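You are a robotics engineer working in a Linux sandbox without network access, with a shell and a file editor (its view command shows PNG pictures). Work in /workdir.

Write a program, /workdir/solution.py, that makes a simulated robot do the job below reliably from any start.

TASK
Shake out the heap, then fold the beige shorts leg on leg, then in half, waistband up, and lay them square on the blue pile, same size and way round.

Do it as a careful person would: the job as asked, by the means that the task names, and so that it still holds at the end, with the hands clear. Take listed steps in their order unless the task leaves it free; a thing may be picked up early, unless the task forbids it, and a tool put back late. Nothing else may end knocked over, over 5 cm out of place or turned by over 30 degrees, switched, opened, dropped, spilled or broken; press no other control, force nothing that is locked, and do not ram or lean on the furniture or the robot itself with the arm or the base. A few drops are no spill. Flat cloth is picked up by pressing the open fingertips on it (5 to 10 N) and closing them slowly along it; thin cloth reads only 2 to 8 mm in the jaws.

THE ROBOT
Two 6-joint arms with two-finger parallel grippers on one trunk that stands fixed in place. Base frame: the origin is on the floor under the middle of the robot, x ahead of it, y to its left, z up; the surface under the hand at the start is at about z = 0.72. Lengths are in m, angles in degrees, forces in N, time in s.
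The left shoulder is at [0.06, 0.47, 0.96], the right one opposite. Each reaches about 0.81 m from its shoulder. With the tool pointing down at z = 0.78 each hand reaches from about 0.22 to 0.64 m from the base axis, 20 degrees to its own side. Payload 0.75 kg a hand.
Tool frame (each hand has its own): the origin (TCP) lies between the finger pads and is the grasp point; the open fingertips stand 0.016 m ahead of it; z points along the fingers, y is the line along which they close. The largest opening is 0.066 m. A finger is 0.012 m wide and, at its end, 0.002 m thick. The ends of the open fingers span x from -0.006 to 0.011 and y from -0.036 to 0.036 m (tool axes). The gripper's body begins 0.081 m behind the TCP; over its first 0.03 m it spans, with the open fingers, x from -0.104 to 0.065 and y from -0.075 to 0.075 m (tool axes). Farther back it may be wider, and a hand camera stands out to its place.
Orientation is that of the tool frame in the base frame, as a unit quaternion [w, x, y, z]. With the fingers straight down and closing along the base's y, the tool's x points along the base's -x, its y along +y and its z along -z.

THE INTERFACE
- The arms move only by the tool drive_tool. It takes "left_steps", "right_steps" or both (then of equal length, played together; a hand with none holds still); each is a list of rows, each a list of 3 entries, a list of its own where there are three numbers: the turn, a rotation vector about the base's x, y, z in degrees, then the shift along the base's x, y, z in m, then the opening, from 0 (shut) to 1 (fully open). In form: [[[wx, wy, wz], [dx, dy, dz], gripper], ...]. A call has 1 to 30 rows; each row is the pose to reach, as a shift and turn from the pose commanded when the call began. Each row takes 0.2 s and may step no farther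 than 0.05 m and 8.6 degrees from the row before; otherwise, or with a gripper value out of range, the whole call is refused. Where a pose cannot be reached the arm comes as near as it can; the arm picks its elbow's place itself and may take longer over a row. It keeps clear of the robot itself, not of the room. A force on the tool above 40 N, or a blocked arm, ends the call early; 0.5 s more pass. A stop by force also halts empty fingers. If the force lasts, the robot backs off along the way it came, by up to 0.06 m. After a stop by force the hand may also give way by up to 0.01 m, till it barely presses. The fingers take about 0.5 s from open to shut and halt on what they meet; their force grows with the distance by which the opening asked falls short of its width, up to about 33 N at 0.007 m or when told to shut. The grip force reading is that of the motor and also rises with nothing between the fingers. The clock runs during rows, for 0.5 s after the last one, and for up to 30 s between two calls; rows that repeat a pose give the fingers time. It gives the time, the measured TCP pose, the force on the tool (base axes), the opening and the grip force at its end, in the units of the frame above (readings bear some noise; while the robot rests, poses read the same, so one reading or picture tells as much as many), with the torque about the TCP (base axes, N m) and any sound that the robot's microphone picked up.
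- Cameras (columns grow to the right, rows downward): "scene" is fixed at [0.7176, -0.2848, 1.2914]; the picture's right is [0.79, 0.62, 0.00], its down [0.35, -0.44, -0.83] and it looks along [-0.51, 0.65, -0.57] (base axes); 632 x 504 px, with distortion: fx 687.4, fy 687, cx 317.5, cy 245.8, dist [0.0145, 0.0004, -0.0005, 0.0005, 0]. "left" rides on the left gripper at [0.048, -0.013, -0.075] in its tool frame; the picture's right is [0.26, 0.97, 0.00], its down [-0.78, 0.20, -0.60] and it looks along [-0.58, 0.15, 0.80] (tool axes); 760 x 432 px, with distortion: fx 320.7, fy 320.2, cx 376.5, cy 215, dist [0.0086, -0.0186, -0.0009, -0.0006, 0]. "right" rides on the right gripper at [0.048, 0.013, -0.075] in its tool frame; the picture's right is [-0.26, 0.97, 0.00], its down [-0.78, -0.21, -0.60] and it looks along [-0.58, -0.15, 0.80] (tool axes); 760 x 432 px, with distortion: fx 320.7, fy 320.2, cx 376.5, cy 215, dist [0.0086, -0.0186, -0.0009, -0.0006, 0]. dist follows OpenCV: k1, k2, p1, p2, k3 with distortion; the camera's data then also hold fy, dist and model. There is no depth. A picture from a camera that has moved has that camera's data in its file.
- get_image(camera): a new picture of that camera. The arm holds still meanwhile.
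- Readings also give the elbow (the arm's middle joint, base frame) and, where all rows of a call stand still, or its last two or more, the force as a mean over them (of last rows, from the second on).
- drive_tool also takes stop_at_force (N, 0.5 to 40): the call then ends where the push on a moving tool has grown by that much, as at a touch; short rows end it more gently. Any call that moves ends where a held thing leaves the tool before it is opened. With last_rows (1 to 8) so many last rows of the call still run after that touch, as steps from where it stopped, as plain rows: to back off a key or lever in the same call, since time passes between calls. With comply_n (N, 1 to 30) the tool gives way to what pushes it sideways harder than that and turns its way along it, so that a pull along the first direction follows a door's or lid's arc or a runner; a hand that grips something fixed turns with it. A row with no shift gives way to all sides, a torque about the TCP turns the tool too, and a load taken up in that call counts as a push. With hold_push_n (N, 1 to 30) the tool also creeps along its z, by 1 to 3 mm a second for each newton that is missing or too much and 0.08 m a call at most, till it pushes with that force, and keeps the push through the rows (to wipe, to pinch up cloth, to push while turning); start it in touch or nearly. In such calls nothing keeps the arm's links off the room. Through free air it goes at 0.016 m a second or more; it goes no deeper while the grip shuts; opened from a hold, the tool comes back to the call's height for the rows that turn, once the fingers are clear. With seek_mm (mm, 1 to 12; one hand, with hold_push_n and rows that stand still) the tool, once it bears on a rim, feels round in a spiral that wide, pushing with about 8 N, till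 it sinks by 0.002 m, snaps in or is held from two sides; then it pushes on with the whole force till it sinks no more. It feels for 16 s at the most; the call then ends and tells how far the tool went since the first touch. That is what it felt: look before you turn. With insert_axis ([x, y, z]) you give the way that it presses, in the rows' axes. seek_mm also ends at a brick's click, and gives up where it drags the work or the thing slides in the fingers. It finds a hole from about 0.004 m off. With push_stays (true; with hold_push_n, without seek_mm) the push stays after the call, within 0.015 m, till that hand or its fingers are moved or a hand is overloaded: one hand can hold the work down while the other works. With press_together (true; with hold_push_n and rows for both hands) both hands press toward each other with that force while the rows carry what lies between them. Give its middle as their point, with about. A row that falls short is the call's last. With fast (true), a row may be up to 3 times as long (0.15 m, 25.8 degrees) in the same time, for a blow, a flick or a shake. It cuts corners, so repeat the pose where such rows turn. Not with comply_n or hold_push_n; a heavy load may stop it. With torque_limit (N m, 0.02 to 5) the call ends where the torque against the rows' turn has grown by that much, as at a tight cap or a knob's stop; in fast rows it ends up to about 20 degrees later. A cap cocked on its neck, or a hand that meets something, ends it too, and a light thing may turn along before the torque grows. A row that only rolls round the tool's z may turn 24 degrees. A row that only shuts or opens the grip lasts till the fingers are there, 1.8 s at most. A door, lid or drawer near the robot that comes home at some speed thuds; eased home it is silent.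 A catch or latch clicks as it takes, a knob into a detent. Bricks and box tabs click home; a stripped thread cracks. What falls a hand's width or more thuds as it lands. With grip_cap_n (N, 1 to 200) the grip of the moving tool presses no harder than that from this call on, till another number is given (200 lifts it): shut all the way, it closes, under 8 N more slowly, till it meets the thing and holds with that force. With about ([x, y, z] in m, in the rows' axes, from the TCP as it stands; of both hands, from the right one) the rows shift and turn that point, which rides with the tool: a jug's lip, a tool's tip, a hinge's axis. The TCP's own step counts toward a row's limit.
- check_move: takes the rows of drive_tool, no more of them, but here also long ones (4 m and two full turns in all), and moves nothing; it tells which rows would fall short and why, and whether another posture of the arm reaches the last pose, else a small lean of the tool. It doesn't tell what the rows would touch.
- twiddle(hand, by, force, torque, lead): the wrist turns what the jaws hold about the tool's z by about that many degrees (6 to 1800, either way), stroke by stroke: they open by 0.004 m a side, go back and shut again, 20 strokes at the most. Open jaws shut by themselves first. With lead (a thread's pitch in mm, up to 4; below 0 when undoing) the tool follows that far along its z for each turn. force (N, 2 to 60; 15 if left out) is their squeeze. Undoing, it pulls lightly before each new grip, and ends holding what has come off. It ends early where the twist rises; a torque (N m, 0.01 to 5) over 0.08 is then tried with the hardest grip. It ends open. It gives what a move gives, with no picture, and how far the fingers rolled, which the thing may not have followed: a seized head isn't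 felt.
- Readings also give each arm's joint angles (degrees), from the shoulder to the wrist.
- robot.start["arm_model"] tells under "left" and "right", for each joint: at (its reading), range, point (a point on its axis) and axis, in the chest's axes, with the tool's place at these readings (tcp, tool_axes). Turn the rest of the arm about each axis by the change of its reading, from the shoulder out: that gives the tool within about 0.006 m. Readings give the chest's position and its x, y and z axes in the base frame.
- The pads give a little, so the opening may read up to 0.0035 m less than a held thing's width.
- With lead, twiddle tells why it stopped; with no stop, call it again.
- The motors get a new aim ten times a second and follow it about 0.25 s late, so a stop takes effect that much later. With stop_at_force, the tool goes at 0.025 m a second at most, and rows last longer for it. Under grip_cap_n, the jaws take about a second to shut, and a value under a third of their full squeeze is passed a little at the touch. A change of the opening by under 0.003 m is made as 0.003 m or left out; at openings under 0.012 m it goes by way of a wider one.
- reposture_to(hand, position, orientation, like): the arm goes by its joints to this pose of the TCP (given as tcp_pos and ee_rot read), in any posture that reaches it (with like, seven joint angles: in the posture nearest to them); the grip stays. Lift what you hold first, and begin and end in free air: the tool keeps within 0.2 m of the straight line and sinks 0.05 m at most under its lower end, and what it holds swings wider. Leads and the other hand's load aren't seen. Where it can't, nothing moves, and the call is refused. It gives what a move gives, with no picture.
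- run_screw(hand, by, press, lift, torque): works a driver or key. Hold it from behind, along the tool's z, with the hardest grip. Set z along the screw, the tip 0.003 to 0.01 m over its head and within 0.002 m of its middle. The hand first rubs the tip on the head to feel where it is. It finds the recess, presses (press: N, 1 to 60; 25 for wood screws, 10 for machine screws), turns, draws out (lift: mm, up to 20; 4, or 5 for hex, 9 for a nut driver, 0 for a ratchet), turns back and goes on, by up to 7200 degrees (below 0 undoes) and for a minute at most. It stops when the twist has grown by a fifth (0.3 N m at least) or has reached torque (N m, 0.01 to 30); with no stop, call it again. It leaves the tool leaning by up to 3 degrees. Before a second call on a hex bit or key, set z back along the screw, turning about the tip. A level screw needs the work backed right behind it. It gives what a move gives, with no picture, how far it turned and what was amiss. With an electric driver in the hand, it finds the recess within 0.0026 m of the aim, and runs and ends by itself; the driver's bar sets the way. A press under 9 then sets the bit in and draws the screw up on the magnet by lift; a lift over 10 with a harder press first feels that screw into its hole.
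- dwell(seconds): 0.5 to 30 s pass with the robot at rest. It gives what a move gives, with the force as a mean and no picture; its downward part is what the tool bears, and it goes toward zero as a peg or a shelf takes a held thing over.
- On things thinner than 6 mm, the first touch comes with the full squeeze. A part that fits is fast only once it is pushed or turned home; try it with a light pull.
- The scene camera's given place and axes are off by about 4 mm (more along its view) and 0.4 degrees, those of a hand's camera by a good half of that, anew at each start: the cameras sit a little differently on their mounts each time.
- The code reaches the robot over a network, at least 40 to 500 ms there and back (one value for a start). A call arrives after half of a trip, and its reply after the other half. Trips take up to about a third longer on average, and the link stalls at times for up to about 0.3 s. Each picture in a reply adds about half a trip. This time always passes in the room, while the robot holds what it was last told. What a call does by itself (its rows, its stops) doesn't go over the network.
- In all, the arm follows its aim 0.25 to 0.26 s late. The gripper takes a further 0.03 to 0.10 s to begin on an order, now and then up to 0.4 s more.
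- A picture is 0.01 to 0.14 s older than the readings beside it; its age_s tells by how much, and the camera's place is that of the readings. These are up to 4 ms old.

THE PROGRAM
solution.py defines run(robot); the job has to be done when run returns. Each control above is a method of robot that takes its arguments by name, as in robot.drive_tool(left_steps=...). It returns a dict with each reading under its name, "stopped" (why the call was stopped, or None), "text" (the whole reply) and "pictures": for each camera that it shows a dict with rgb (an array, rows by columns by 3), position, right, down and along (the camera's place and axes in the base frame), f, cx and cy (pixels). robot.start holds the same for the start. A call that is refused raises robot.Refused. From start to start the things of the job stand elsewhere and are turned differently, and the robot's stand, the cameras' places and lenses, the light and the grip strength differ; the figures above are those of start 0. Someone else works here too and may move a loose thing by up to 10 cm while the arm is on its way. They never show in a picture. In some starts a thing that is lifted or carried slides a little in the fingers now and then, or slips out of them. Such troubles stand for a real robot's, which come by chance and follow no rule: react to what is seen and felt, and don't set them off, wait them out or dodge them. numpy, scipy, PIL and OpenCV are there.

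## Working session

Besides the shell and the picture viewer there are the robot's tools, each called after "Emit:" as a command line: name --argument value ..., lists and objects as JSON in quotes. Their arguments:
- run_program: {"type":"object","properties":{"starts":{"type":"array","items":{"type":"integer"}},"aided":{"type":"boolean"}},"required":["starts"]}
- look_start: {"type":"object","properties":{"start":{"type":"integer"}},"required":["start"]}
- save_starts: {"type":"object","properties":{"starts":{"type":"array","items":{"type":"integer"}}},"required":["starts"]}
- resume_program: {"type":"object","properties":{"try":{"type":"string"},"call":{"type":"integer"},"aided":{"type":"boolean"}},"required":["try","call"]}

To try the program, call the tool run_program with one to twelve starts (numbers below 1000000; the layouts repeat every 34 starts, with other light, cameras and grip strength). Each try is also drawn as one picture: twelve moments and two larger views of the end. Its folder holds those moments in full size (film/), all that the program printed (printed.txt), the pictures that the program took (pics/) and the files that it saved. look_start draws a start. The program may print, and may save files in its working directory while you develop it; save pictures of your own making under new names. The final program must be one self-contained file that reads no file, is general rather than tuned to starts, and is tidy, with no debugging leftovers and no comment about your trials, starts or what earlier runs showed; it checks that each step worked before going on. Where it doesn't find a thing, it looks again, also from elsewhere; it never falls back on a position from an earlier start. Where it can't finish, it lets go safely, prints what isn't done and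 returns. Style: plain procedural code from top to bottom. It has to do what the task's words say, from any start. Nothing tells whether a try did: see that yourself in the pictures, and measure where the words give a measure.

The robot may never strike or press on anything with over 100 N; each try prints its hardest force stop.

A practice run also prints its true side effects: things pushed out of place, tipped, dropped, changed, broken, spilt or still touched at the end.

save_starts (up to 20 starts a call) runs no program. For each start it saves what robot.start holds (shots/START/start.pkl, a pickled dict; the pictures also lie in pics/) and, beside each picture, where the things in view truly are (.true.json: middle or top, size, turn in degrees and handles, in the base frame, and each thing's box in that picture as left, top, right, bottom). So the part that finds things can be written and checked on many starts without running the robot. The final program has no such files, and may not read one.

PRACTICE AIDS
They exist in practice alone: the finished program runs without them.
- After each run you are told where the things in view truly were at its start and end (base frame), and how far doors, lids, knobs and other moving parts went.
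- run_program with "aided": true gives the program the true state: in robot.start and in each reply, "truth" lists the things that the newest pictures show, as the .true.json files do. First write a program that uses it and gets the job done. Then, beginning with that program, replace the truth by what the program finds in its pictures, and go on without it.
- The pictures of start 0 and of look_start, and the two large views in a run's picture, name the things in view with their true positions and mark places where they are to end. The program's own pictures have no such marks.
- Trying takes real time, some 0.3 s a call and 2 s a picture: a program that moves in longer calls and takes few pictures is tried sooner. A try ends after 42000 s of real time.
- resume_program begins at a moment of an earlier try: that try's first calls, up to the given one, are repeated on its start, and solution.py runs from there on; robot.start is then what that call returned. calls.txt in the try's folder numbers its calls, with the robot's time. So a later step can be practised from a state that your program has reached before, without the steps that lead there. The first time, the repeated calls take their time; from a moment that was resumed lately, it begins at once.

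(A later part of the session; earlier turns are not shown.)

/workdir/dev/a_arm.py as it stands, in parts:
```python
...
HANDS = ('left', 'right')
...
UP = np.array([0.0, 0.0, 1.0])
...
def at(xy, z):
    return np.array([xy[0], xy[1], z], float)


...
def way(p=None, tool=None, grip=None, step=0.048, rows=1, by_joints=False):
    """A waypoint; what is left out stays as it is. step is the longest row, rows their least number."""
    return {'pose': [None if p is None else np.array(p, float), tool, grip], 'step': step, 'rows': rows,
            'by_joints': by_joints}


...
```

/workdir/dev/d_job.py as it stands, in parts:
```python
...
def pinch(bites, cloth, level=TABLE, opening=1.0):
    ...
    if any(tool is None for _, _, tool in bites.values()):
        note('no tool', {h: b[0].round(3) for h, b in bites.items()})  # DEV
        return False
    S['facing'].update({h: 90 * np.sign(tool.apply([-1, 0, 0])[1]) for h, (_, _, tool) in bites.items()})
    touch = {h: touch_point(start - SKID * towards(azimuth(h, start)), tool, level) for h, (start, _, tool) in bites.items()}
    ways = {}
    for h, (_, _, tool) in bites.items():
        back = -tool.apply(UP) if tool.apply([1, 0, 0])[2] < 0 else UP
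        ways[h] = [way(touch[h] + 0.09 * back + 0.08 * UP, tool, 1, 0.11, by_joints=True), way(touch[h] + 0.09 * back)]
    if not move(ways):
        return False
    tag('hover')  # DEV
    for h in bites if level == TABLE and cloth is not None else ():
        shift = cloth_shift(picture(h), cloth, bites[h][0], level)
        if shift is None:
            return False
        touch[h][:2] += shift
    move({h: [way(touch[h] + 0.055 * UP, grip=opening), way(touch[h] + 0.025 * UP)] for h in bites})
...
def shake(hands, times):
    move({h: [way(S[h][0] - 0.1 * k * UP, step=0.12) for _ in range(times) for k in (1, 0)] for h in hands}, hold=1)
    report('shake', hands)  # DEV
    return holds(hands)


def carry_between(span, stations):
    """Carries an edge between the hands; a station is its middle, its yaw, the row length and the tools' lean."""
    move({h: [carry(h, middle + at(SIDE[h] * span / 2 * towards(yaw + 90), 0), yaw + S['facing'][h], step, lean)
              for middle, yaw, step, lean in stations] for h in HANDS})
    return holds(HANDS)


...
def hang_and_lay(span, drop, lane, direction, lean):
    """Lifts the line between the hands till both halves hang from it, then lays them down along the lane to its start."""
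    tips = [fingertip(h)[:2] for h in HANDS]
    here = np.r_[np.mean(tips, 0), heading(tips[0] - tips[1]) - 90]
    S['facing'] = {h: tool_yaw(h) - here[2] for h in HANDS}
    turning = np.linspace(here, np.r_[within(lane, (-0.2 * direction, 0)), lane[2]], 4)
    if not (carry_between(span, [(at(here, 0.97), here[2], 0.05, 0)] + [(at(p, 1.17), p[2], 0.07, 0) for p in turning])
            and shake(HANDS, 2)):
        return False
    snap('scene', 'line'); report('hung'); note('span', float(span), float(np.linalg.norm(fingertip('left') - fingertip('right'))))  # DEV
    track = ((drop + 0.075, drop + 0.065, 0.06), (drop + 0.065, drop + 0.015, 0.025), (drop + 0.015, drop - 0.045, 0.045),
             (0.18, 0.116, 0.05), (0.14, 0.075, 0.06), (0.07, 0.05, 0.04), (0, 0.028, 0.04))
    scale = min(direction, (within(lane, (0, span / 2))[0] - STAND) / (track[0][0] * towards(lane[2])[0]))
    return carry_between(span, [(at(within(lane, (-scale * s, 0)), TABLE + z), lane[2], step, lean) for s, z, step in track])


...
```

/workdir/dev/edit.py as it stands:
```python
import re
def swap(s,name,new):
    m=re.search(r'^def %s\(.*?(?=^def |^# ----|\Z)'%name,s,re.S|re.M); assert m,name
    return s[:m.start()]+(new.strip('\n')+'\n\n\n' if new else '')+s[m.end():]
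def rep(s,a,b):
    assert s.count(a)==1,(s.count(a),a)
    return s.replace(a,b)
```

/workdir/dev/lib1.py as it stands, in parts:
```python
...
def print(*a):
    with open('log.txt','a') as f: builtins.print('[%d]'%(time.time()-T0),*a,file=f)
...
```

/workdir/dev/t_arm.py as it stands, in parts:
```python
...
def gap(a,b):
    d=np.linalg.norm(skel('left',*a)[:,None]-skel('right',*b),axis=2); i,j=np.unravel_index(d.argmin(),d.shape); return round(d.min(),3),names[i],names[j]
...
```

```bash
cd /workdir/dev; sed -n 315,392p d_job.py; cat mock.py; cat build.sh
```

```text
    for wrist in WRISTS:
        here, twist = S['left'][0], -inverse('left', *S['left'][:2])[0][5]
        move({'left': [dangle(here[:2], here[2] + 0.1, (twist, 0), 0.05), dangle(goal + [0.055, 0.05], 1.41, wrist, 0.08)],
              'right': [way(), rest_way('right')]})
        if not shake(['left'], 2):
            return False
        dev_hang()  # DEV
        move({'left': [dangle(goal + offset @ shear, z, wrist, step) for offset, z, step in curve]})
        for offset, aim, height in peeling:
            move({'left': [dangle(goal + offset @ shear, 0.875, wrist, 0.04)]})
            S['hints'], S['middle'] = [fingertip('left')[:2]], goal + [0.1, 0.08]
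            if not holds(['left']):
                return False
            tag('fan%d' % (100 * offset[1]))  # DEV
            cloth, bare = find_cloth(look({'right': goal + aim}, height))
            for corner in far_corners(cloth, bare, goal)[:1] if cloth is not None else ():
                if pinch({'right': corner_bite('right', corner, 0, best_lean=28)}, cloth, opening=0.72):
                    S['facing'] = {'left': 90, 'right': 90}
                    return holds(HANDS)
        tag('x')  # DEV
        move({'right': [rest_way('right')]})
    return False


def lay_flat():
    """Flings the shorts out between the pile and the clutter, and lets go."""
    board = box_corners(S['fit']['board'])[2]
    lane = np.array([max(0.31, S['near'] + 0.08), min(board[1] - 0.225, np.clip(S['room'][0] + 0.24, 0.07, 0.13)), 5])
    laid = fling(lane)
    S['hints'], S['middle'] = [fingertip(h)[:2] + [-0.03, INSET * SIDE[h]] for h in HANDS], within(lane, (0.1, 0))
    if laid:
        release(HANDS, np.array([-0.9, 0.0]))
    return laid


def see_flat():
    """The shorts as they were laid out, the waistband's ends and how open they lie; None if they are not there."""
    tag('flat')  # DEV
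    cloth, bare = find_cloth(look({h: S['middle'] + [0.01, 0.16 * SIDE[h]] for h in HANDS}, 0.58))
    if cloth is None:
        return None
    left, right = S['hints'] = waist_ends(cloth, *S['hints'])
    shape = [(0.0, 0.18), (0.2, 0.24), (0.4, 0.24), (0.4, -0.24), (0.2, -0.24), (0.0, -0.18)]
    covered = 1 - bare[polygon_mask(within(np.r_[(left + right) / 2, heading(left - right) - 90], shape))].mean()
    note('flat', left, right, float(np.linalg.norm(left - right)), float(covered)); truth('flat')  # DEV
    return cloth, left, right, covered


def shake_out():
    """From the heap to shorts that lie open with their waistband towards the robot; gives them and their centre line."""
    if not (take_first_corner() and take_second_corner() and lay_flat()):
        return None
    for attempt, (least_waist, least_cover) in enumerate(((0.37, 1.0), (0.345, 0.85), (0.34, 0.75), (0.34, 0.75))):
        flat = see_flat()
        if flat is None or flat[3] < 0.5:
            return None
        cloth, left, right, covered = flat
        across, down = unit(left - right), towards(heading(left - right) - 90)
        waist = edge_point(cloth, (left + right) / 2, -down)
        hem = edge_point(cloth, waist + (RISE + LEG) * down, down, 0.07)
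        note('centre', waist, hem, float((hem - waist) @ down))  # DEV
        stretched = (hem - waist) @ down > 0.42
        if stretched and covered > least_cover and least_waist < np.linalg.norm(left - right) < 0.42:
            return cloth, waist, hem, down
        if S['reply']['time_s'] > 118: return cloth, waist, hem, down  # DEV
        if attempt == 3 or attempt and not stretched:
            return None
        bites = {h: edge_bite(h, end - SIDE[h] * across * INSET, -down, [heading(-SIDE[h] * across)])
                 for h, end in zip(HANDS, (left, right))}
        if pinch(bites, cloth) and not lay_flat():
            return None


# ---------------------------------------------------------------- folding

def free_table():
    """How far each cell lies from the table's edge, the pile and the clutter."""
    return depth_in(box_mask(S['fit']['table']) & ~S['clutter'] & ~box_mask(S['fit']['board'], -0.01))
import sys,pickle,json,numpy as np,os,time
from scipy.spatial.transform import Rotation as Rot
sys.path.insert(0,'/workdir/dev')
import lib0
from u import runlog,load
from t_arm import gap
class R:
    class Refused(Exception): pass
    def __init__(s,n):
        s.start=pickle.load(open(f'/workdir/shots/{n}/start.pkl','rb')); s.r=dict(s.start); s.n=n; s.L=[e for e in runlog(9,n) if e['tag']=='survey']
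        s.c={h:(np.array(s.r[h+'_tcp_pos']),Rot.from_quat(np.roll(s.r[h+'_ee_rot'],-1))) for h in('left','right')}; s.t=time.time()
    def drive_tool(s,fast=False,**k):
        r=dict(s.r); n=0; T={}
        if time.time()-s.t>1.2: print('   compute',round(time.time()-s.t,1),g['D']['tag'])
        assert not (fast and 'hold_push_n' in k)
        for h in('left','right'):
            rows=k.get(h+'_steps')
            if rows is None: continue
            assert 1<=len(rows)<=30 and n in(0,len(rows)); n=len(rows)
            p0,R0=s.c[h];pp,RR=p0,R0;bad=0
            for w,d,gr in rows:
                p=p0+d;Q=Rot.from_rotvec(np.radians(w))*R0
                assert np.linalg.norm(p-pp)<=(0.15 if fast else 0.05) and np.degrees((Q*RR.inv()).magnitude())<=(25.8 if fast else 8.6)
                if not lib0.ok(h,p,Q) and not bad: print(s.n,'t',round(r['time_s'],1),g['D']['tag'],'unreach',h,p.round(3),lib0.ik(h,p,Q));bad=1
                pp,RR=p,Q; T.setdefault(h,[]).append((p,Q))
                if 'clutter' in g['S'] and not bad and not g['clears_clutter'](*g['with_errors'](h,p,Q,1)): print(s.n,'t',round(r['time_s'],1),g['D']['tag'],'clutter',h,p.round(3));bad=1
            if 'hold_push_n' in k: p=p-[0,0,0.003]
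            s.c[h]=(p-[0,0,0.005*('hold_push_n' in k)],Q)
            r[h+'_tcp_pos']=p.tolist();r[h+'_ee_rot']=lib0.r2q(Q);r[h+'_width']=max(gr*0.066,0.005)
        gg=min([gap(*[T[h][i] if h in T else s.c[h] for h in('left','right')]) for i in range(n)])
        if gg[0]<.115: print(s.n,'t',round(r['time_s'],1),g['D']['tag'],'gap',gg)
        if s.L: r.update({k:v for k,v in s.L[0]['reply'].items() if 'joint' in k})
        r['time_s']+=0.2*n+0.7;s.r=r;s.t=time.time();return dict(r)
    def get_image(s,camera):
        if s.L: s.last=s.L.pop(0)
        s.r['time_s']+=0.3
        return {'pictures':{camera:load(s.last['file'])},'truth':[]}
def fake(g):
    real=g['find_cloth']; rp=g['find_pile']; S=g['S']; A=np.array
    def find_cloth(views):
        t=g['D']['tag']
        if t=='survey': g['KEEP']=real(views[-2:]); return real(views)
        if t=='heap':
            w=A(r.last['truth']['beige shorts']['own_corners'][3][:2]); sg=1 if w[0]>S['middle'][0] else -1; w=w+sg*0.016*g['towards'](18)
            P=[w,w+sg*.15*g['towards'](153),w+sg*.21*g['towards'](198),w+sg*.15*g['towards'](243)]; S['hints']=[w]
        if t[:3]=='fan': h=S['hints'][0]; P=[h+[0,-.1],h+[-.285,-.02],h+[-.24,.2],h+[-.1,.15]]
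        D=g['DOUBLED']; F=np.r_[D[1:],(D*[1,-1])[:0:-1]]
        if t=='flat': a,b=S['hints']; g['FP']=np.r_[(a+b)/2,g['heading'](a-b)-90]; P=g['within'](g['FP'],F+[.278,0])
        if t[:3]=='gap': F[[1,-1],1]=0; P=g['within'](g['FP'],F+[.235-.035*int(t[3]),0])
        if t=='doubled': P=g['within'](g['doubled_place'](),D)
        if t=='folded': P=g['within'](g['folded_place'](),[[0,0],[.275,0],[.275,-.18],[.21,-.2],[.21,-.31],[0,-.27]])
        m=g['polygon_mask'](A(P)); return m,~m
    g['find_cloth']=find_cloth; g['cloth_shift']=lambda *a:np.zeros(2); g['find_pile']=lambda v:rp(v) if g['D']['tag']=='survey' else g['box_mask'](S['pile'])
    g['settle']=lambda v:v; g['find_shape']=lambda v,gs,p,k:gs+A([.012,-.012,-3])*(g['D']['tag']=='end'); g['MOCK']=1; g['inseams']=lambda v,p,d:(p,p)
os.makedirs('/workdir/tmp/m'+sys.argv[1],exist_ok=True); os.chdir('/workdir/tmp/m'+sys.argv[1])
for n in map(int,sys.argv[1:]):
    if os.path.exists('log.txt'): os.remove('log.txt')
    g={};exec(compile(open('/workdir/solution.py').read(),'/workdir/solution.py','exec'),g); r=R(n); fake(g); g['run'](r); print(n,'time',round(r.r['time_s']),g['D']['tag']); os.system('grep -E "[0-9]] (place|NO LOOK|no tool)" log.txt | uniq -f1 | cut -c1-150')
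#!/bin/bash
cd /workdir; cat dev/a_arm.py dev/b_see.py dev/c_find.py dev/d_job.py dev/devlib.py dev/ids.py dev/$1.py > solution.py; python3 -m py_compile solution.py
```

```bash
cd /workdir/dev; cat b_see.py c_find.py
```

```text
# ---------------------------------------------------------------- cameras

def finger_mask(h, shape):
    """Pixels of a hand's picture that its own fingers hide."""
    mask = np.zeros(shape, np.uint8)
    if h in HANDS:
        fingers = OPEN_FINGERS if S['reply'][h + '_width'] > HALF_OPENING else SHUT_FINGERS
        mask = cv2.dilate(cv2.fillPoly(mask, [np.array(finger) for finger in fingers], 1), disc(16))
    return (mask[:, ::-1] if h == 'right' else mask) > 0


def disc(radius):
    return cv2.getStructuringElement(cv2.MORPH_ELLIPSE, (2 * int(radius) + 1,) * 2)


def colour_kinds(rgb):
    """The colour class of each pixel, with red and blue balanced on the table's green."""
    r, g, b = cv2.split(cv2.GaussianBlur(rgb, (0, 0), 1.0) + 3)
    burnt = (r > 250) & (g > 245)
    green = (r < 0.95 * g) & (b < g) & (r + b < 1.82 * g) & (g > 60)
    if green.sum() > 2000:
        gain = np.clip(np.sqrt(1.08 / np.median(b[green] / r[green])), 0.92, 1.05)
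        r, b = r / gain, b * gain
    kind = np.zeros(r.shape, np.uint8)
    kind[(b > 1.06 * r) & (b > 1.02 * g) & (b > 35)] = GREY_BLUE
    kind[(b > 1.3 * r) & (b > 1.2 * g) & (b > 35)] = BLUE
    kind[(r < 0.95 * g) & (b < 0.99 * g) & (r + b < 1.86 * g) & (g > 28)] = GREEN
    kind[(r > 0.96 * g) & (b < 0.93 * r) & (r > 45) | burnt] = TAN
    return kind


def make_view(h, picture):
    """A picture with its colour classes and the joint readings that go with it."""
    view = dict(picture, hand=h, place=np.array(picture['position'], float),
                axes=np.array([picture['right'], picture['down'], picture['along']], float),
                lens=np.array([[picture['f'], 0, picture['cx']], [0, picture['fy'], picture['cy']], [0, 0, 1]]),
                dist=np.array(picture['dist'], float))
    view['given'] = view['place'], view['axes']
    if h in HANDS:
        sign = -SIDE[h]
        view['joints'] = np.array(S['reply'][h + '_joint angles'])[[0, 1, 3, 4, 5, 6]] * [sign, 1, 1, sign, 1, sign]
    view['kind'] = colour_kinds(np.asarray(picture['rgb'], np.float32))
    view['kind'][finger_mask(h, view['kind'].shape)] = HIDDEN
    view['rim'] = green_rim(view)
    return view


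def camera_rays(view, pixels):
    flat = cv2.undistortPoints(np.array(pixels, float).reshape(-1, 1, 2), view['lens'], view['dist']).reshape(-1, 2)
    return unit(np.c_[flat, np.ones(len(flat))])


def project(view, points):
    local = (np.asarray(points) - view['place']) @ view['axes'].T
    depth = np.maximum(local[..., 2], 1e-4)
    x, y = np.clip(local[..., 0] / depth, -9, 9), np.clip(local[..., 1] / depth, -9, 9)
    k1, k2, p1, p2, k3 = view['dist']
    r = np.minimum(x * x + y * y, 2.5)
    gain = 1 + k1 * r + k2 * r ** 2 + k3 * r ** 3
    return np.stack([view['cx'] + view['f'] * (x * gain + 2 * p1 * x * y + p2 * (r + 2 * x * x)),
                     view['cy'] + view['fy'] * (y * gain + p1 * (r + 2 * y * y) + 2 * p2 * x * y)], -1)


def green_rim(view):
    """Rays to the borders of the table's green, and the normal of the plane each border runs in."""
    green = cv2.morphologyEx(np.uint8(view['kind'] == GREEN), cv2.MORPH_OPEN, disc(1))
    clear = cv2.erode(np.uint8(~np.isin(view['kind'], (HIDDEN, BLUE))), disc(5), borderValue=0)
    here, ahead = [np.zeros((1, 2))], [np.ones((1, 2))]
    for line in cv2.findContours(green, cv2.RETR_LIST, cv2.CHAIN_APPROX_NONE)[0]:
        line = line[:, 0]
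        if len(line) > 100:
            after, before = np.roll(line, -8, 0), np.roll(line, 8, 0)
            straight = np.linalg.norm((after + before) / 2 - line, axis=1) < 1.3
            keep = straight & (clear[line[:, 1], line[:, 0]] > 0) & (np.arange(len(line)) % 5 == 0)
            along = unit(after - before)
            border = line + 0.5 * along[:, ::-1] * [-1, 1]
            here.append(border[keep])
            ahead.append((border + along)[keep])
    rays = camera_rays(view, np.vstack(here))
    return rays, unit(np.cross(rays, camera_rays(view, np.vstack(ahead))))


def box_corners(box):
    """Corners of (x, y, length, width, yaw), anticlockwise."""
    half = np.array([[1, 1], [-1, 1], [-1, -1], [1, -1]]) * box[2:4] / 2
    return box[:2] + half[:, :1] * towards(box[4]) + half[:, 1:] * towards(box[4] + 90)


def landmarks(place, table, board):
    """The edges of table and board that border on green as seen from place: their two ends."""
    edges = []
    for box, top in ((table, TABLE), (board, TABLE + BOARD_THICKNESS)):
        if box is not None:
            corners = box_corners(box)
            for a, b in zip(corners, np.roll(corners, -1, 0)):
                z = TABLE if (place[:2] - a) @ towards(heading(b - a) - 90) > 0 else top
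                edges.append([at(a, z), at(b, z)][::1 if box is table else -1])
    return np.array(edges)


def match_edges(view, place, axes, edges, tolerance):
    """For each border ray, the edge it lies on, or -1."""
    rays, normals = view['rim'][0] @ axes, view['rim'][1] @ axes
    a, b = edges[:, 0] - place, edges[:, 1] - place
    planes = unit(np.cross(a, b))
    miss = np.abs(rays @ planes.T)
    miss[(rays @ np.cross(planes, a).T < 0) | (rays @ np.cross(b, planes).T < 0) | (normals @ planes.T < 0.975)] = 9
    return np.where(miss.min(1) < tolerance, miss.argmin(1), -1)


def edge_misses(view, place, axes, edges, match):
    planes = unit(np.cross(edges[:, 0] - place, edges[:, 1] - place))
    return (view['rim'][0][match >= 0] @ axes * planes[match[match >= 0]]).sum(1)


def true_camera(view, errors):
    """Place and axes of a camera, and how far its tool is off, given joint and mount errors."""
    place, axes = view['given']
    shift, turn = np.zeros(3), np.eye(3)
    if 'joints' in view:
        read, true = forward(view['hand'], view['joints']), forward(view['hand'], view['joints'] + errors[6:])
        shift, turn = true[0] - read[0], true[1] @ read[1].T
        place = true[0] + turn @ (place - read[0])
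    axes = cv2.Rodrigues(np.radians(errors[3:6]))[0] @ axes @ turn.T
    return place + errors[:3] @ axes, axes, shift


def calibrate(views, tolerances):
    """Fits the table, the board and each camera's errors so that all views agree on their edges."""
    mount = [0.0025] * 3 + [0.25] * 3
    spread = {'table': [0.05, 0.2, 0.05, 0.2, 1], 'board': [0.02] * 4 + [5], 'scene': [0.004] * 3 + [0.4] * 3,
              'left': mount + [1, 1, 1, 3, 3, 3], 'right': mount + [1, 1, 1, 3, 3, 3]}
    fit = S['fit']
    names = list(fit)
    cuts = np.cumsum([len(fit[name]) for name in names])[:-1]
    scale = np.concatenate([spread[name] for name in names])
    prior = np.concatenate([fit[name] * (name in ('table', 'board')) for name in names])

    def sights(x):
        guess = dict(zip(names, np.split(x, cuts)))
        for view in views:
            place, axes, shift = true_camera(view, guess[view['hand']])
            yield (view, place, axes, landmarks(place, guess['table'], guess.get('board'))), shift

    def misfit(x, matches, weights, tolerance):
        parts = [(x - prior) / scale]
        for (sight, shift), match, weight in zip(sights(x), matches, weights):
            parts += [weight * np.arcsinh(edge_misses(*sight, match) * 8 / tolerance), shift / 0.012]
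        return np.concatenate(parts)

    x = np.concatenate([fit[name] for name in names])
    for tolerance in tolerances:
        matches = [match_edges(*sight, tolerance) for sight, _ in sights(x)]
        weights = [np.sqrt(4 / (12 + np.bincount(m + 1)))[m[m >= 0] + 1] for m in matches]
        x = least_squares(misfit, x, x_scale=scale, max_nfev=4, args=(matches, weights, tolerance)).x
    fit.update(zip(names, np.split(x, cuts)))
    for view in views:
        view['place'], view['axes'], _ = true_camera(view, fit[view['hand']])


def settle(view):
    """Applies the calibration to a new view and trims its turn to the edges that it shows."""
    place, axes, _ = true_camera(view, S['fit'][view['hand']])
    edges = landmarks(place, S['fit']['table'], None)
    match = match_edges(view, place, axes, edges, 0.015)
    weight = np.sqrt(4 / (30 + np.bincount(match + 1)))[match[match >= 0] + 1]

    def misfit(turn):
        misses = edge_misses(view, place, cv2.Rodrigues(turn)[0] @ axes, edges, match)
        return np.r_[weight * np.arcsinh(misses / 0.003), turn / 0.003]

    view['place'], view['axes'] = place, cv2.Rodrigues(least_squares(misfit, np.zeros(3), x_scale=0.003).x)[0] @ axes
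    return view


# ---------------------------------------------------------------- maps of the table top

def to_cell(xy):
    return (np.asarray(xy)[..., :2] - MAP_ORIGIN) / CELL


def to_table(cell):
    return np.asarray(cell) * CELL + MAP_ORIGIN


def cells_of(mask):
    return to_table(np.argwhere(mask)[:, ::-1])


def polygon_mask(corners):
    return cv2.fillPoly(np.zeros(MAP_SHAPE, np.uint8), [np.int32(np.round(to_cell(corners)))], 1) > 0


def box_mask(box, margin=0.0):
    return polygon_mask(box_corners(box + np.array([0, 0, 2, 2, 0]) * margin))


def morph(mask, operation, radius):
    return cv2.morphologyEx(np.uint8(mask), operation, disc(round(radius / CELL))) > 0


def depth_in(mask):
    """How far inside the mask each cell lies; below zero outside."""
    inside, outside = (cv2.distanceTransform(np.uint8(part), cv2.DIST_L2, 5) for part in (mask, ~mask))
    return (inside - outside) * CELL


def sample(mask, points):
    cell = np.clip(np.round(to_cell(points)).astype(int), 0, np.array(MAP_SHAPE[::-1]) - 1)
    return mask[cell[..., 1], cell[..., 0]]


def top_view(view, z, layer='kind'):
    """The picture as it falls on the level z, cell by cell."""
    rows, columns = np.mgrid[1.5:MAP_SHAPE[0]:4, 1.5:MAP_SHAPE[1]:4]
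    pixels = project(view, np.dstack([to_table(np.dstack([columns, rows])), np.full(rows.shape, z)]))
    pixels = cv2.resize(np.float32(pixels), MAP_SHAPE[::-1])
    return cv2.remap(view[layer], pixels, None, cv2.INTER_NEAREST, borderValue=HIDDEN)


def blobs(mask):
    """The filled connected parts of a mask, largest first."""
    lines = cv2.findContours(np.uint8(mask), cv2.RETR_EXTERNAL, cv2.CHAIN_APPROX_NONE)[0]
    lines = sorted((line for line in lines if cv2.contourArea(line) * CELL ** 2 > 0.004), key=cv2.contourArea)
    return [cv2.drawContours(np.zeros(MAP_SHAPE, np.uint8), [line], 0, 1, -1) > 0 for line in lines[::-1]]


def outline(mask):
    lines = cv2.findContours(np.uint8(mask), cv2.RETR_EXTERNAL, cv2.CHAIN_APPROX_NONE)[0]
    return to_table(max(lines, key=len)[::-1, 0])


def fit_box(mask):
    """The smallest box around a mask, its length running away from the robot."""
    centre, size, yaw = cv2.minAreaRect(np.float32(outline(mask)))
    quarters = round(yaw / 90)
    return np.array([*centre, *np.roll(size, quarters) + CELL, yaw - 90 * quarters])


def guess_table(views):
    """A first box around the green that the views show."""
    kinds = np.array([top_view(view, TABLE) for view in views])
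    found = blobs((kinds == GREEN).sum(0) > 0.4 * (kinds != HIDDEN).sum(0))
    if not found:
        return None
    green = cells_of(found[0])
    near, far = np.percentile(green[:, 0], [10, 90]) @ np.array([[9, -1], [-1, 9]]) / 8
    rays = [(view['place'], view['rim'][0] @ view['axes']) for view in views]
    ys = np.concatenate([place[1] + (TABLE - place[2]) * (ray[:, 1] / ray[:, 2])[ray[:, 2] < -0.4] for place, ray in rays])
    right, left = np.percentile(ys, [2.5, 99])
    return np.array([(near + far) / 2, (left + right) / 2, far - near, left - right, 0])


def find_pile(views):
    """Where the top of the blue pile is, or None."""
    kinds = np.array([top_view(view, TABLE + PILE_HEIGHT - 0.005) for view in views])
    blue = np.isin(kinds, (BLUE, GREY_BLUE)).sum(0) > 2 * np.isin(kinds, (GREEN, TAN)).sum(0)
    deep = (kinds == BLUE).sum(0) / np.maximum((kinds != HIDDEN).sum(0), 1)
    found = [blob for blob in blobs(morph(blue & box_mask(S['fit']['table']), cv2.MORPH_OPEN, 0.008))
             if deep[blob].sum() * CELL ** 2 > 0.015]
    return max(found, key=lambda blob: deep[blob].mean(), default=None)


def guess_board(views, pile):
    """A first box around the board under the pile."""
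    kinds = np.array([top_view(view, TABLE + BOARD_THICKNESS) for view in views])
    wood = (kinds == TAN).sum(0) > np.maximum(2 * (kinds == GREEN).sum(0), 0.2 * (kinds != HIDDEN).sum(0))
    board = morph(wood & box_mask(pile, 0.035) | box_mask(pile, 0.004), cv2.MORPH_CLOSE, 0.01)
    return fit_box(morph(board, cv2.MORPH_OPEN, 0.06))

def find_cloth(views):
    """Where the beige cloth covers the table, and where bare table was seen."""
    kinds = np.array([top_view(view, TABLE + 0.006) for view in views])
    bare = morph((kinds == GREEN).any(0), cv2.MORPH_OPEN, 0.004)
    tan = (kinds == TAN).any(0) & ~bare & box_mask(S['fit']['table'], -0.006) & ~box_mask(S['fit']['board'], 0.008)
    found = blobs(morph(morph(tan, cv2.MORPH_CLOSE, 0.002), cv2.MORPH_OPEN, 0.002))
    warmth = np.zeros(MAP_SHAPE)
    for view, kind in zip(views, kinds):
        rgb = top_view(view, TABLE + 0.006, 'rgb') + 3.0
        warmth += (kind == TAN) * (1 - rgb[..., 2] / rgb[..., 0])
    warmth /= np.maximum((kinds == TAN).sum(0), 1)
    found = [blob for blob in found if cells_of(blob)[:, 1].min() < S['fit']['board'][1]]
    return max(found, key=lambda blob: (warmth[blob] ** 2).sum()) if found else None, bare


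def find_corners(cloth, bare):
    """The corners of the cloth's outline that stand against bare table."""
    line = outline(cloth)
    length = np.r_[0, np.cumsum(np.linalg.norm(np.diff(line[::2], axis=0), axis=1))]
    line = np.stack([np.interp(np.arange(0, length[-1], CELL), length, axis) for axis in line[::2].T], 1)
    back, ahead = unit(np.roll(line, 7, 0) - line), unit(np.roll(line, -7, 0) - line)
    opening = (heading(back.T) - heading(ahead.T)) % 360
    near_bare = morph(bare, cv2.MORPH_DILATE, 0.008)
    corners = []
    for i in np.flatnonzero(opening < 140):
        if np.roll(opening, 8 - i)[:17].argmin() != 8:
            continue
        arms = [line[(i + way_round * np.arange(3, 17)) % len(line)] for way_round in (1, -1)]
        edges = [unit(arm[7:].mean(0) - arm[:7].mean(0)) for arm in arms]
        angle = (heading(edges[1]) - heading(edges[0])) % 360
        if not 40 < angle < 135 or sample(near_bare, np.vstack(arms)).mean() < 0.8:
            continue
        reach = np.linalg.solve(np.array([edges[0], -edges[1]]).T, arms[1].mean(0) - arms[0].mean(0))
        point = arms[0].mean(0) + reach[0] * edges[0]
        runs = []
        for way_round, edge in zip((1, -1), edges):
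            rest = line[(i + way_round * np.arange(4, 120)) % len(line)] - point
            astray = np.abs(rest @ towards(heading(edge) + 90)) > 0.002 + 0.1 * np.abs(rest @ edge)
            runs.append(CELL * (4 + np.r_[astray, True].argmax()))
        ring = point + 0.045 * towards(np.arange(0, 360, 5)).T
        corners.append({'point': point, 'edges': edges, 'angle': angle, 'runs': runs,
                        'blunt': np.linalg.norm(line - point, axis=1).min(), 'crowd': sample(cloth, ring).mean()})
    return corners


def find_clutter(views, cloth):
    """What stands on the table to the right of the cloth, within reach."""
    kinds = np.array([top_view(view, TABLE + CLUTTER_HEIGHT) for view in views])
    other = np.isin(kinds, (0, BLUE, GREY_BLUE)).sum(0) > 3 * np.isin(kinds, (GREEN, TAN)).sum(0) + 1
    clutter = np.zeros(MAP_SHAPE, bool)
    for blob in blobs(morph(other & box_mask(S['fit']['table'], -0.06), cv2.MORPH_OPEN, 0.02)):
        if cells_of(blob)[:, 1].max() < cells_of(cloth)[:, 1].mean() and cells_of(blob)[:, 0].min() < 0.7:
            clutter |= box_mask(fit_box(blob), 0.008)
    return clutter


def roundness(corner):
    """Small for the sharp square corner of a waistband, large for a fold."""
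    return corner['blunt'] / 0.002 + abs(corner['angle'] - 90) / 12 + abs(corner['crowd'] - 0.26) / 0.04


def edge_point(cloth, point, outward, lane=0.012):
    """Where the cloth ends on the way outward through point."""
    along, across = np.meshgrid(np.arange(-0.07, 0.07, CELL), np.linspace(-lane, lane, 7))
    inside = sample(cloth, point + along[..., None] * outward + across[..., None] * towards(heading(outward) + 90))
    return point + outward * (along[inside].max() if inside.any() else 0.0)


def tip_of(mask, angle):
    """The point of a mask that lies farthest towards angle."""
    line = outline(mask)
    reach = line @ towards(angle)
    return line[reach > reach.max() - 0.003].mean(0)


def edge_line(cloth, a, b):
    """A place on the edge that runs about from a to b with the cloth on its left, headed along it."""
    outward = towards(heading(b - a) - 90)
    edge = np.array([edge_point(cloth, a + (b - a) * s, outward, CELL) for s in np.linspace(0.08, 0.92, 20)])
    fit = cv2.fitLine(np.float32(edge), cv2.DIST_L1, 0, 1e-4, 1e-4).ravel()
    return np.r_[fit[2:], heading(fit[:2] * np.sign(fit[:2] @ (b - a)))]


def waist_ends(cloth, left, right):
    """The two ends of the waistband's edge, which lies towards the robot from about left to about right."""
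    edge, ends = edge_line(cloth, left, right), []
    outward = towards(edge[2] - 90)
    for guess, sideways in ((left, -towards(edge[2])), (right, towards(edge[2]))):
        end = within(edge, (seen_from(edge, guess)[0], 0.024))
        end = edge_point(cloth, end, sideways, 0.006) + 0.024 * outward
        ends.append(edge_point(cloth, end - 0.022 * sideways, outward) + 0.022 * sideways)
    return ends


def inseams(view, point, down):
    """The left and the right leg's inner edge abreast of point: the borders of the darkest line along the legs."""
    offsets = np.arange(0.1, -0.1, -CELL)
    line = point + offsets[:, None] * towards(heading(down) + 90)
    strip = sample(top_view(view, TABLE + 0.006, 'rgb')[..., 0], line + np.arange(-0.016, 0.017, CELL)[:, None, None] * down)
    dark = cv2.morphologyEx(strip, cv2.MORPH_BLACKHAT, np.ones((1, 35))).mean(0) * (1 - (offsets / 0.1) ** 2)
    runs = np.flatnonzero(np.diff(np.r_[False, dark >= dark.max() / 2, False])).reshape(-1, 2)
    return line[max(runs, key=lambda run: (dark[run[0]:run[1]] ** 2).sum()) - [0, 1]]


def fold_corner(cloth, planned):
    """Where the second fold is to meet the first one, headed down the legs of the doubled shorts."""
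    place = planned
    for _ in range(2):
        fold = edge_line(cloth, *within(place, [(-0.2, 0), (0.06, 0)]))
        waist, hem = (edge_line(cloth, *within(place, end)) for end in ([(-RISE, 0.18), (-RISE, 0.04)], [(LEG, 0.07), (LEG, 0.25)]))
        along = seen_from(fold, [waist[:2], hem[:2], planned[:2]])[:, 0] + [S['pile'][2] + BEND, BEND - LEG, 0]
        place = np.r_[within(fold, (np.clip(along[0], np.median(along) - 0.008, np.median(along) + 0.008), 0)), fold[2]]
    note('along', along - along[2])  # DEV
    return place


def cloth_shift(view, cloth, point, level):
    """How far the cloth's outline near point lies from its place in the map; None if it is gone."""
    kind, centre, span = top_view(view, level + 0.008), tuple(np.round(to_cell(point))), 12
    tan = (kind == TAN) & ~box_mask(S['fit']['board'], 0.012)
    seen = cv2.getRectSubPix(np.float32(tan) - np.isin(kind, (GREEN, BLUE, GREY_BLUE)), (49, 49), centre)
    if np.abs(seen).sum() < 200:
        return np.zeros(2)
    known = cv2.getRectSubPix(np.float32(cloth) * 2 - 1, (49 + 2 * span,) * 2, centre)
    agreement = cv2.matchTemplate(known, seen, cv2.TM_CCORR).ravel() / np.abs(seen).sum()
    shifts = (span - np.mgrid[:2 * span + 1, :2 * span + 1][::-1].reshape(2, -1).T) * CELL
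    best = np.argmax(agreement - 2.5 * np.linalg.norm(shifts, axis=1))
    note('track', np.round(shifts[best] * 1000), float(agreement[best]))  # DEV
    return shifts[best] if agreement[best] > 0.55 else None


def cloth_evidence(views, level):
    """Cell by cell, 1 where the views show cloth at this level, -1 where they show none, 0 where they can't tell."""
    seen = np.zeros(MAP_SHAPE, np.float32)
    for view in views:
        kind, eye = top_view(view, level), view['place']
        board, top = (polygon_mask(eye[:2] + (line - eye[:2]) * (eye[2] - level) / (eye[2] - TABLE - height))
                      for line, height in ((box_corners(S['fit']['board']), BOARD_THICKNESS),
                                           (within(S['goal'], S['shape']), PILE_HEIGHT)))
        wood = morph(board & ~top, cv2.MORPH_DILATE, 0.006)
        seen += np.float32((kind == TAN) & ~wood) - np.isin(kind, (GREEN, BLUE))
    return np.clip(seen, -1, 1)


def find_shape(views, guess, pivot, stiffness):
    """The place near guess of cloth with the pile's outline; it turns freely about pivot, and shifts against stiffness."""
    on_pile = sample(box_mask(S['pile']), within(guess, 0.7 * S['shape'])).mean()
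    seen = cv2.GaussianBlur(cloth_evidence(views, TABLE + 0.012 + PILE_HEIGHT * on_pile), (0, 0), 4)
    half, span, fits = 125, 35, []
    patch = cv2.getRectSubPix(seen, (2 * (half + span) + 1,) * 2, tuple(to_cell(guess)))
    shifts = (np.mgrid[:2 * span + 1, :2 * span + 1][::-1].reshape(2, -1).T - span) * CELL
    for turn in range(-25, 26):
        line = np.int32(np.round(within(np.array([half, half, guess[2] + turn]), S['shape'] / CELL)))
        stencil = cv2.fillPoly(np.zeros((2 * half + 1,) * 2, np.float32), [line], 1)
        swing = within(np.r_[pivot, turn], guess[:2] - pivot) - guess[:2]
        score = cv2.matchTemplate(patch, stencil, cv2.TM_CCORR).ravel() - stiffness * ((shifts - swing) ** 2).sum(1) / CELL ** 2
        fits.append((score.max() - 0.3 * turn ** 2, guess + np.r_[shifts[score.argmax()], turn]))
    return max(fits, key=lambda fit: fit[0])[1]
```

```bash
cd /workdir; cat dev/t_arm.py | head -50; (timeout 500 python3 dev/mock.py 0 5 > tmp/m1.txt 2>&1 &) ; timeout 500 python3 dev/mock.py 6 12 > tmp/m2.txt 2>&1; sleep 3; cat tmp/m1.txt tmp/m2.txt
```

```text
from t_base import *
exec(open('/workdir/dev/d_job.py').read())
def skel(h,p,tool):
    q,w=inverse(h,p,tool); el=SHOULDER[h]+UPPER_ARM*Rot.from_euler('ZY',[q[0],q[1]+ELBOW_OFFSET],degrees=True).apply(UP)
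    return np.r_[np.linspace(el,w+SHOULDER[h],6),p+tool.apply([[0,0,-.14],[0,.05,-.09],[0,-.05,-.09],[-.085,0,-.11],[.04,0,-.09],[0,0,-.03]])]
names='el f1 f2 f3 f4 wr h y+ y- motor cam fing'.split()
def gap(a,b):
    d=np.linalg.norm(skel('left',*a)[:,None]-skel('right',*b),axis=2); i,j=np.unravel_index(d.argmin(),d.shape); return round(d.min(),3),names[i],names[j]
if __name__=='__main__':
  for s in (17,5,3,12,27,10):
    for e in runlog(22,s):
        if e['h']!='scene' and e['t']>40:
            S['reply']=e['reply']; g=gap(reading('left'),reading('right'))
            if g[0]<.13: print(s,int(e['t']),e['tag'],g,reading('left')[0],reading('right')[0])
  def hov(h,xy,yaw,lean):
    t=orient(yaw,lean,yaw); p=touch_point(np.array(xy),t,TABLE); back=-t.apply(UP) if t.apply([1,0,0])[2]<0 else UP; return [(p+.09*back+.08*UP,t),(p+.09*back,t),(p,t)]
  for n,a,b in(('21/12',((.517,0),-12,28),((.287,.048),-12,0)),('22/3',((.56,.057),-4,28),((.325,.032),6,8)),('22/27 ok',((.571,.139),5,12),((.34,.119),25,28))):
    print(n,[gap(x,y) for x,y in zip(hov('left',*a),hov('right',*b))])
[7|133.3] place [0.6, 0.18, 105.0]
[8|165.8] place [0.475, 0.355, -35.0]
[5|111.8] no tool {'left': array([0.68, 0.08])}
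[6|135.6] place [0.57, 0.0, 90.0]
[7|168.9] place [0.385, 0.19, -15.0]
   compute 6.5 heap
0 t 145.5 doubled gap (0.061, 'motor', 'y-')
0 time 221 end
   compute 4.5 heap
5 t 148.4 doubled gap (0.108, 'cam', 'fing')
5 t 159.5 hover gap (0.084, 'wr', 'motor')
Not done: the folded shorts lie 3 cm off the pile.
5 time 221 end
[8|131.3] place [0.56, 0.225, 105.0]
[9|164.0] place [0.505, 0.445, -45.0]
[6|111.6] no tool {'left': array([0.68, 0.09])}
[6|135.4] place [0.54, 0.045, 85.0]
[7|167.9] place [0.4, 0.235, -15.0]
   compute 6.9 heap
6 t 143.5 doubled gap (0.1, 'motor', 'y-')
6 time 218 end
   compute 4.9 heap
12 t 114.8 gap1 gap (0.114, 'motor', 'motor')
12 t 147.4 doubled gap (0.048, 'motor', 'y-')
12 t 158.7 hover gap (0.085, 'f4', 'motor')
Not done: the folded shorts lie 3 cm off the pile.
12 time 220 end
```

```bash
cd /workdir; python3 - <<'E'
import re
s=open('dev/mock.py').read()
s=s.replace("""        gg=min([gap(*[T[h][i] if h in T else s.c[h] for h in('left','right')]) for i in range(n)])
        if gg[0]<.115: print(s.n,'t',round(r['time_s'],1),g['D']['tag'],'gap',gg)""","""        gs=[gap(*[T[h][i] if h in T else s.c[h] for h in('left','right')]) for i in range(n)]; gg=min(gs)
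        if gg[0]<.115: i=gs.index(gg); print(s.n,'t',round(r['time_s'],1),g['D']['tag'],'gap',gg,'row',i,'/',n,'end',gs[-1][0],[(T[h][i] if h in T else s.c[h])[0].round(2) for h in('left','right')])""")
open('dev/mock.py','w').write(s)
E
(timeout 500 python3 dev/mock.py 0 5 > tmp/m1.txt 2>&1 &) ; timeout 500 python3 dev/mock.py 12 17 > tmp/m2.txt 2>&1; sleep 3; cat tmp/m1.txt tmp/m2.txt | grep gap; grep bites tmp/m0/log.txt tmp/m12/log.txt
```

```text
0 t 145.5 doubled gap (0.061, 'motor', 'y-') row 5 / 14 end 0.222 [array([0.43, 0.12, 1.09]), array([0.34, 0.04, 1.08])]
5 t 148.4 doubled gap (0.108, 'cam', 'fing') row 4 / 12 end 0.158 [array([ 0.42, -0.02,  1.05]), array([ 0.3 , -0.09,  1.08])]
5 t 159.5 hover gap (0.084, 'wr', 'motor') row 3 / 13 end 0.218 [array([0.53, 0.01, 0.98]), array([0.31, 0.01, 0.99])]
12 t 114.8 gap1 gap (0.114, 'motor', 'motor') row 3 / 12 end 0.187 [array([0.57, 0.03, 1.  ]), array([0.26, 0.05, 0.91])]
12 t 147.4 doubled gap (0.048, 'motor', 'y-') row 5 / 13 end 0.17 [array([0.38, 0.03, 1.09]), array([ 0.28, -0.03,  1.06])]
12 t 158.7 hover gap (0.085, 'f4', 'motor') row 3 / 13 end 0.222 [array([0.51, 0.04, 0.99]), array([0.3 , 0.07, 0.98])]
17 t 150.3 doubled gap (0.024, 'motor', 'motor') row 5 / 13 end 0.137 [array([0.37, 0.01, 1.07]), array([ 0.33, -0.06,  1.06])]
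17 t 161.6 hover gap (0.084, 'y-', 'motor') row 3 / 13 end 0.22 [array([0.53, 0.02, 0.98]), array([0.31, 0.01, 0.98])]
tmp/m0/log.txt:[7|147.8] bites [([0.534, -0.004], (-32, 28)), ([0.321, 0.02], (30, 32))]
tmp/m0/log.txt:[7|159.5] bites [([0.534, -0.004], (-32, 28)), ([0.334, 0.02], (30, 36))]
tmp/m12/log.txt:[6|149.7] bites [([0.536, 0.01], (-27, 28)), ([0.319, 0.015], (5, 28))]
tmp/m12/log.txt:[6|161.6] bites [([0.536, 0.01], (-27, 28)), ([0.333, 0.016], (35, 36))]
```

```bash
cd /workdir; sed "s/if gg\[0\]<.115: i=gs.index(gg);/if gg[0]<.07: print(*[(j,gs[j],[(T[h][j][0].round(2).tolist(),g['inverse'](h,*T[h][j])[0].round().astype(int).tolist()) for h in T]) for j in range(n)],sep='\\\\n'); i=gs.index(gg);/" dev/mock.py > dev/mock_v.py; timeout 500 python3 dev/mock_v.py 17 2>&1 | cut -c1-220
```

```text
[3|111.0] no tool {'left': array([0.68, 0.07])}
[3|113.9] no tool {'left': array([0.64, 0.07])}
[3|137.7] place [0.57, 0.015, 95.0]
[4|170.8] place [0.385, 0.19, -10.0]
   compute 2.3 heap
(0, (0.256, 'fing', 'y-'), [([0.25, 0.06, 1.19], [-75, -15, 103, 35, 38, 158]), ([0.36, -0.17, 1.19], [56, -18, 103, -34, 45, -159])])
(1, (0.208, 'fing', 'y-'), [([0.27, 0.05, 1.17], [-72, -10, 99, 33, 39, 140]), ([0.36, -0.15, 1.16], [58, -13, 101, -34, 47, -135])])
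(2, (0.17, 'fing', 'y-'), [([0.29, 0.04, 1.14], [-69, -5, 96, 31, 40, 122]), ([0.35, -0.12, 1.14], [60, -8, 99, -33, 48, -110])])
(3, (0.129, 'y+', 'y-'), [([0.32, 0.03, 1.12], [-67, 1, 92, 29, 40, 103]), ([0.35, -0.1, 1.11], [62, -3, 96, -33, 50, -86])])
(4, (0.09, 'motor', 'motor'), [([0.34, 0.02, 1.09], [-64, 6, 89, 26, 41, 85]), ([0.34, -0.08, 1.08], [64, 1, 94, -33, 52, -62])])
(5, (0.024, 'motor', 'motor'), [([0.37, 0.01, 1.07], [-62, 12, 85, 24, 42, 66]), ([0.33, -0.06, 1.06], [66, 6, 92, -33, 53, -38])])
(6, (0.048, 'motor', 'y-'), [([0.39, 0.01, 1.04], [-59, 17, 82, 22, 43, 48]), ([0.32, -0.04, 1.03], [68, 11, 90, -33, 55, -14])])
(7, (0.057, 'motor', 'y-'), [([0.42, 0.01, 1.0], [-56, 22, 78, 20, 44, 29]), ([0.31, -0.02, 1.0], [70, 16, 88, -32, 57, 11])])
(8, (0.083, 'wr', 'motor'), [([0.44, 0.02, 0.97], [-54, 28, 75, 17, 45, 11]), ([0.3, -0.01, 0.97], [73, 21, 86, -32, 58, 35])])
(9, (0.102, 'wr', 'motor'), [([0.47, 0.02, 0.93], [-51, 33, 72, 15, 46, -8]), ([0.28, 0.0, 0.93], [75, 26, 83, -32, 60, 59])])
(10, (0.137, 'wr', 'motor'), [([0.49, 0.03, 0.9], [-49, 38, 68, 13, 47, -26]), ([0.27, 0.01, 0.9], [77, 31, 81, -32, 62, 83])])
(11, (0.137, 'wr', 'motor'), [([0.49, 0.03, 0.86], [-49, 41, 71, 14, 41, -28]), ([0.27, 0.01, 0.86], [77, 34, 84, -33, 57, 87])])
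(12, (0.137, 'wr', 'motor'), [([0.49, 0.03, 0.82], [-49, 45, 72, 16, 36, -30]), ([0.27, 0.01, 0.82], [77, 38, 85, -36, 52, 90])])
17 t 150.3 doubled gap (0.024, 'motor', 'motor') row 5 / 13 end 0.137 [array([0.37, 0.01, 1.07]), array([ 0.33, -0.06,  1.06])]
Not done: the folded shorts lie 3 cm off the pile.
17 time 224 end
```

```bash
cd /workdir; python3 - <<'E'
import sys; sys.path.insert(0,'dev')
from edit import *
s=open('dev/d_job.py').read()
s=rep(s,"""        ways[h] = [way(touch[h] + 0.09 * back + 0.08 * UP, tool, 1, 0.11, by_joints=True), way(touch[h] + 0.09 * back)]
""","""        above = way(touch[h] + 0.09 * back + 0.08 * UP, tool, 1, 0.11, by_joints=True)
        ways[h] = [above if turn == h else way() for turn in bites] + [way(touch[h] + 0.09 * back)]
""")
s=rep(s,"""lane[2]], 4)
    if not (carry_between(span, [(at(here, 0.97), here[2], 0.05, 0)] + [(at(p, 1.17), p[2], 0.07, 0) for p in turning])
            and shake(HANDS, 2)):""","""lane[2]], 5)[1:]
    rising = [(at(p, z), p[2], step, 0) for p, z, step in zip(turning, (0.97, 1.17, 1.17, 1.17), (0.05, 0.07, 0.07, 0.07))]
    if not (carry_between(span, rising) and shake(HANDS, 2)):""")
open('dev/d_job.py','w').write(s)
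E
dev/build.sh e19; (timeout 500 python3 dev/mock.py 0 5 3 21 > tmp/m1.txt 2>&1 &) ; timeout 500 python3 dev/mock.py 12 17 6 27 > tmp/m2.txt 2>&1; sleep 5; cat tmp/m1.txt tmp/m2.txt | grep -E "gap|unreach|clutter|time"
```

```text
0 time 224 end
5 t 162.3 hover gap (0.112, 'f4', 'motor') row 2 / 10 end 0.218 [array([0.54, 0.03, 0.9 ]), array([ 0.33, -0.01,  0.91])]
5 time 224 end
3 time 230 end
21 time 222 end
12 t 116.4 gap1 gap (0.114, 'motor', 'motor') row 3 / 12 end 0.187 [array([0.57, 0.03, 1.  ]), array([0.26, 0.05, 0.91])]
12 t 162.1 hover gap (0.112, 'f4', 'motor') row 3 / 12 end 0.222 [array([0.54, 0.07, 0.95]), array([0.33, 0.04, 0.94])]
12 time 224 end
17 t 165.0 hover gap (0.089, 'y-', 'motor') row 4 / 10 end 0.22 [array([0.56, 0.05, 0.98]), array([ 0.36, -0.02,  0.98])]
17 time 227 end
6 time 221 end
27 time 224 end
```

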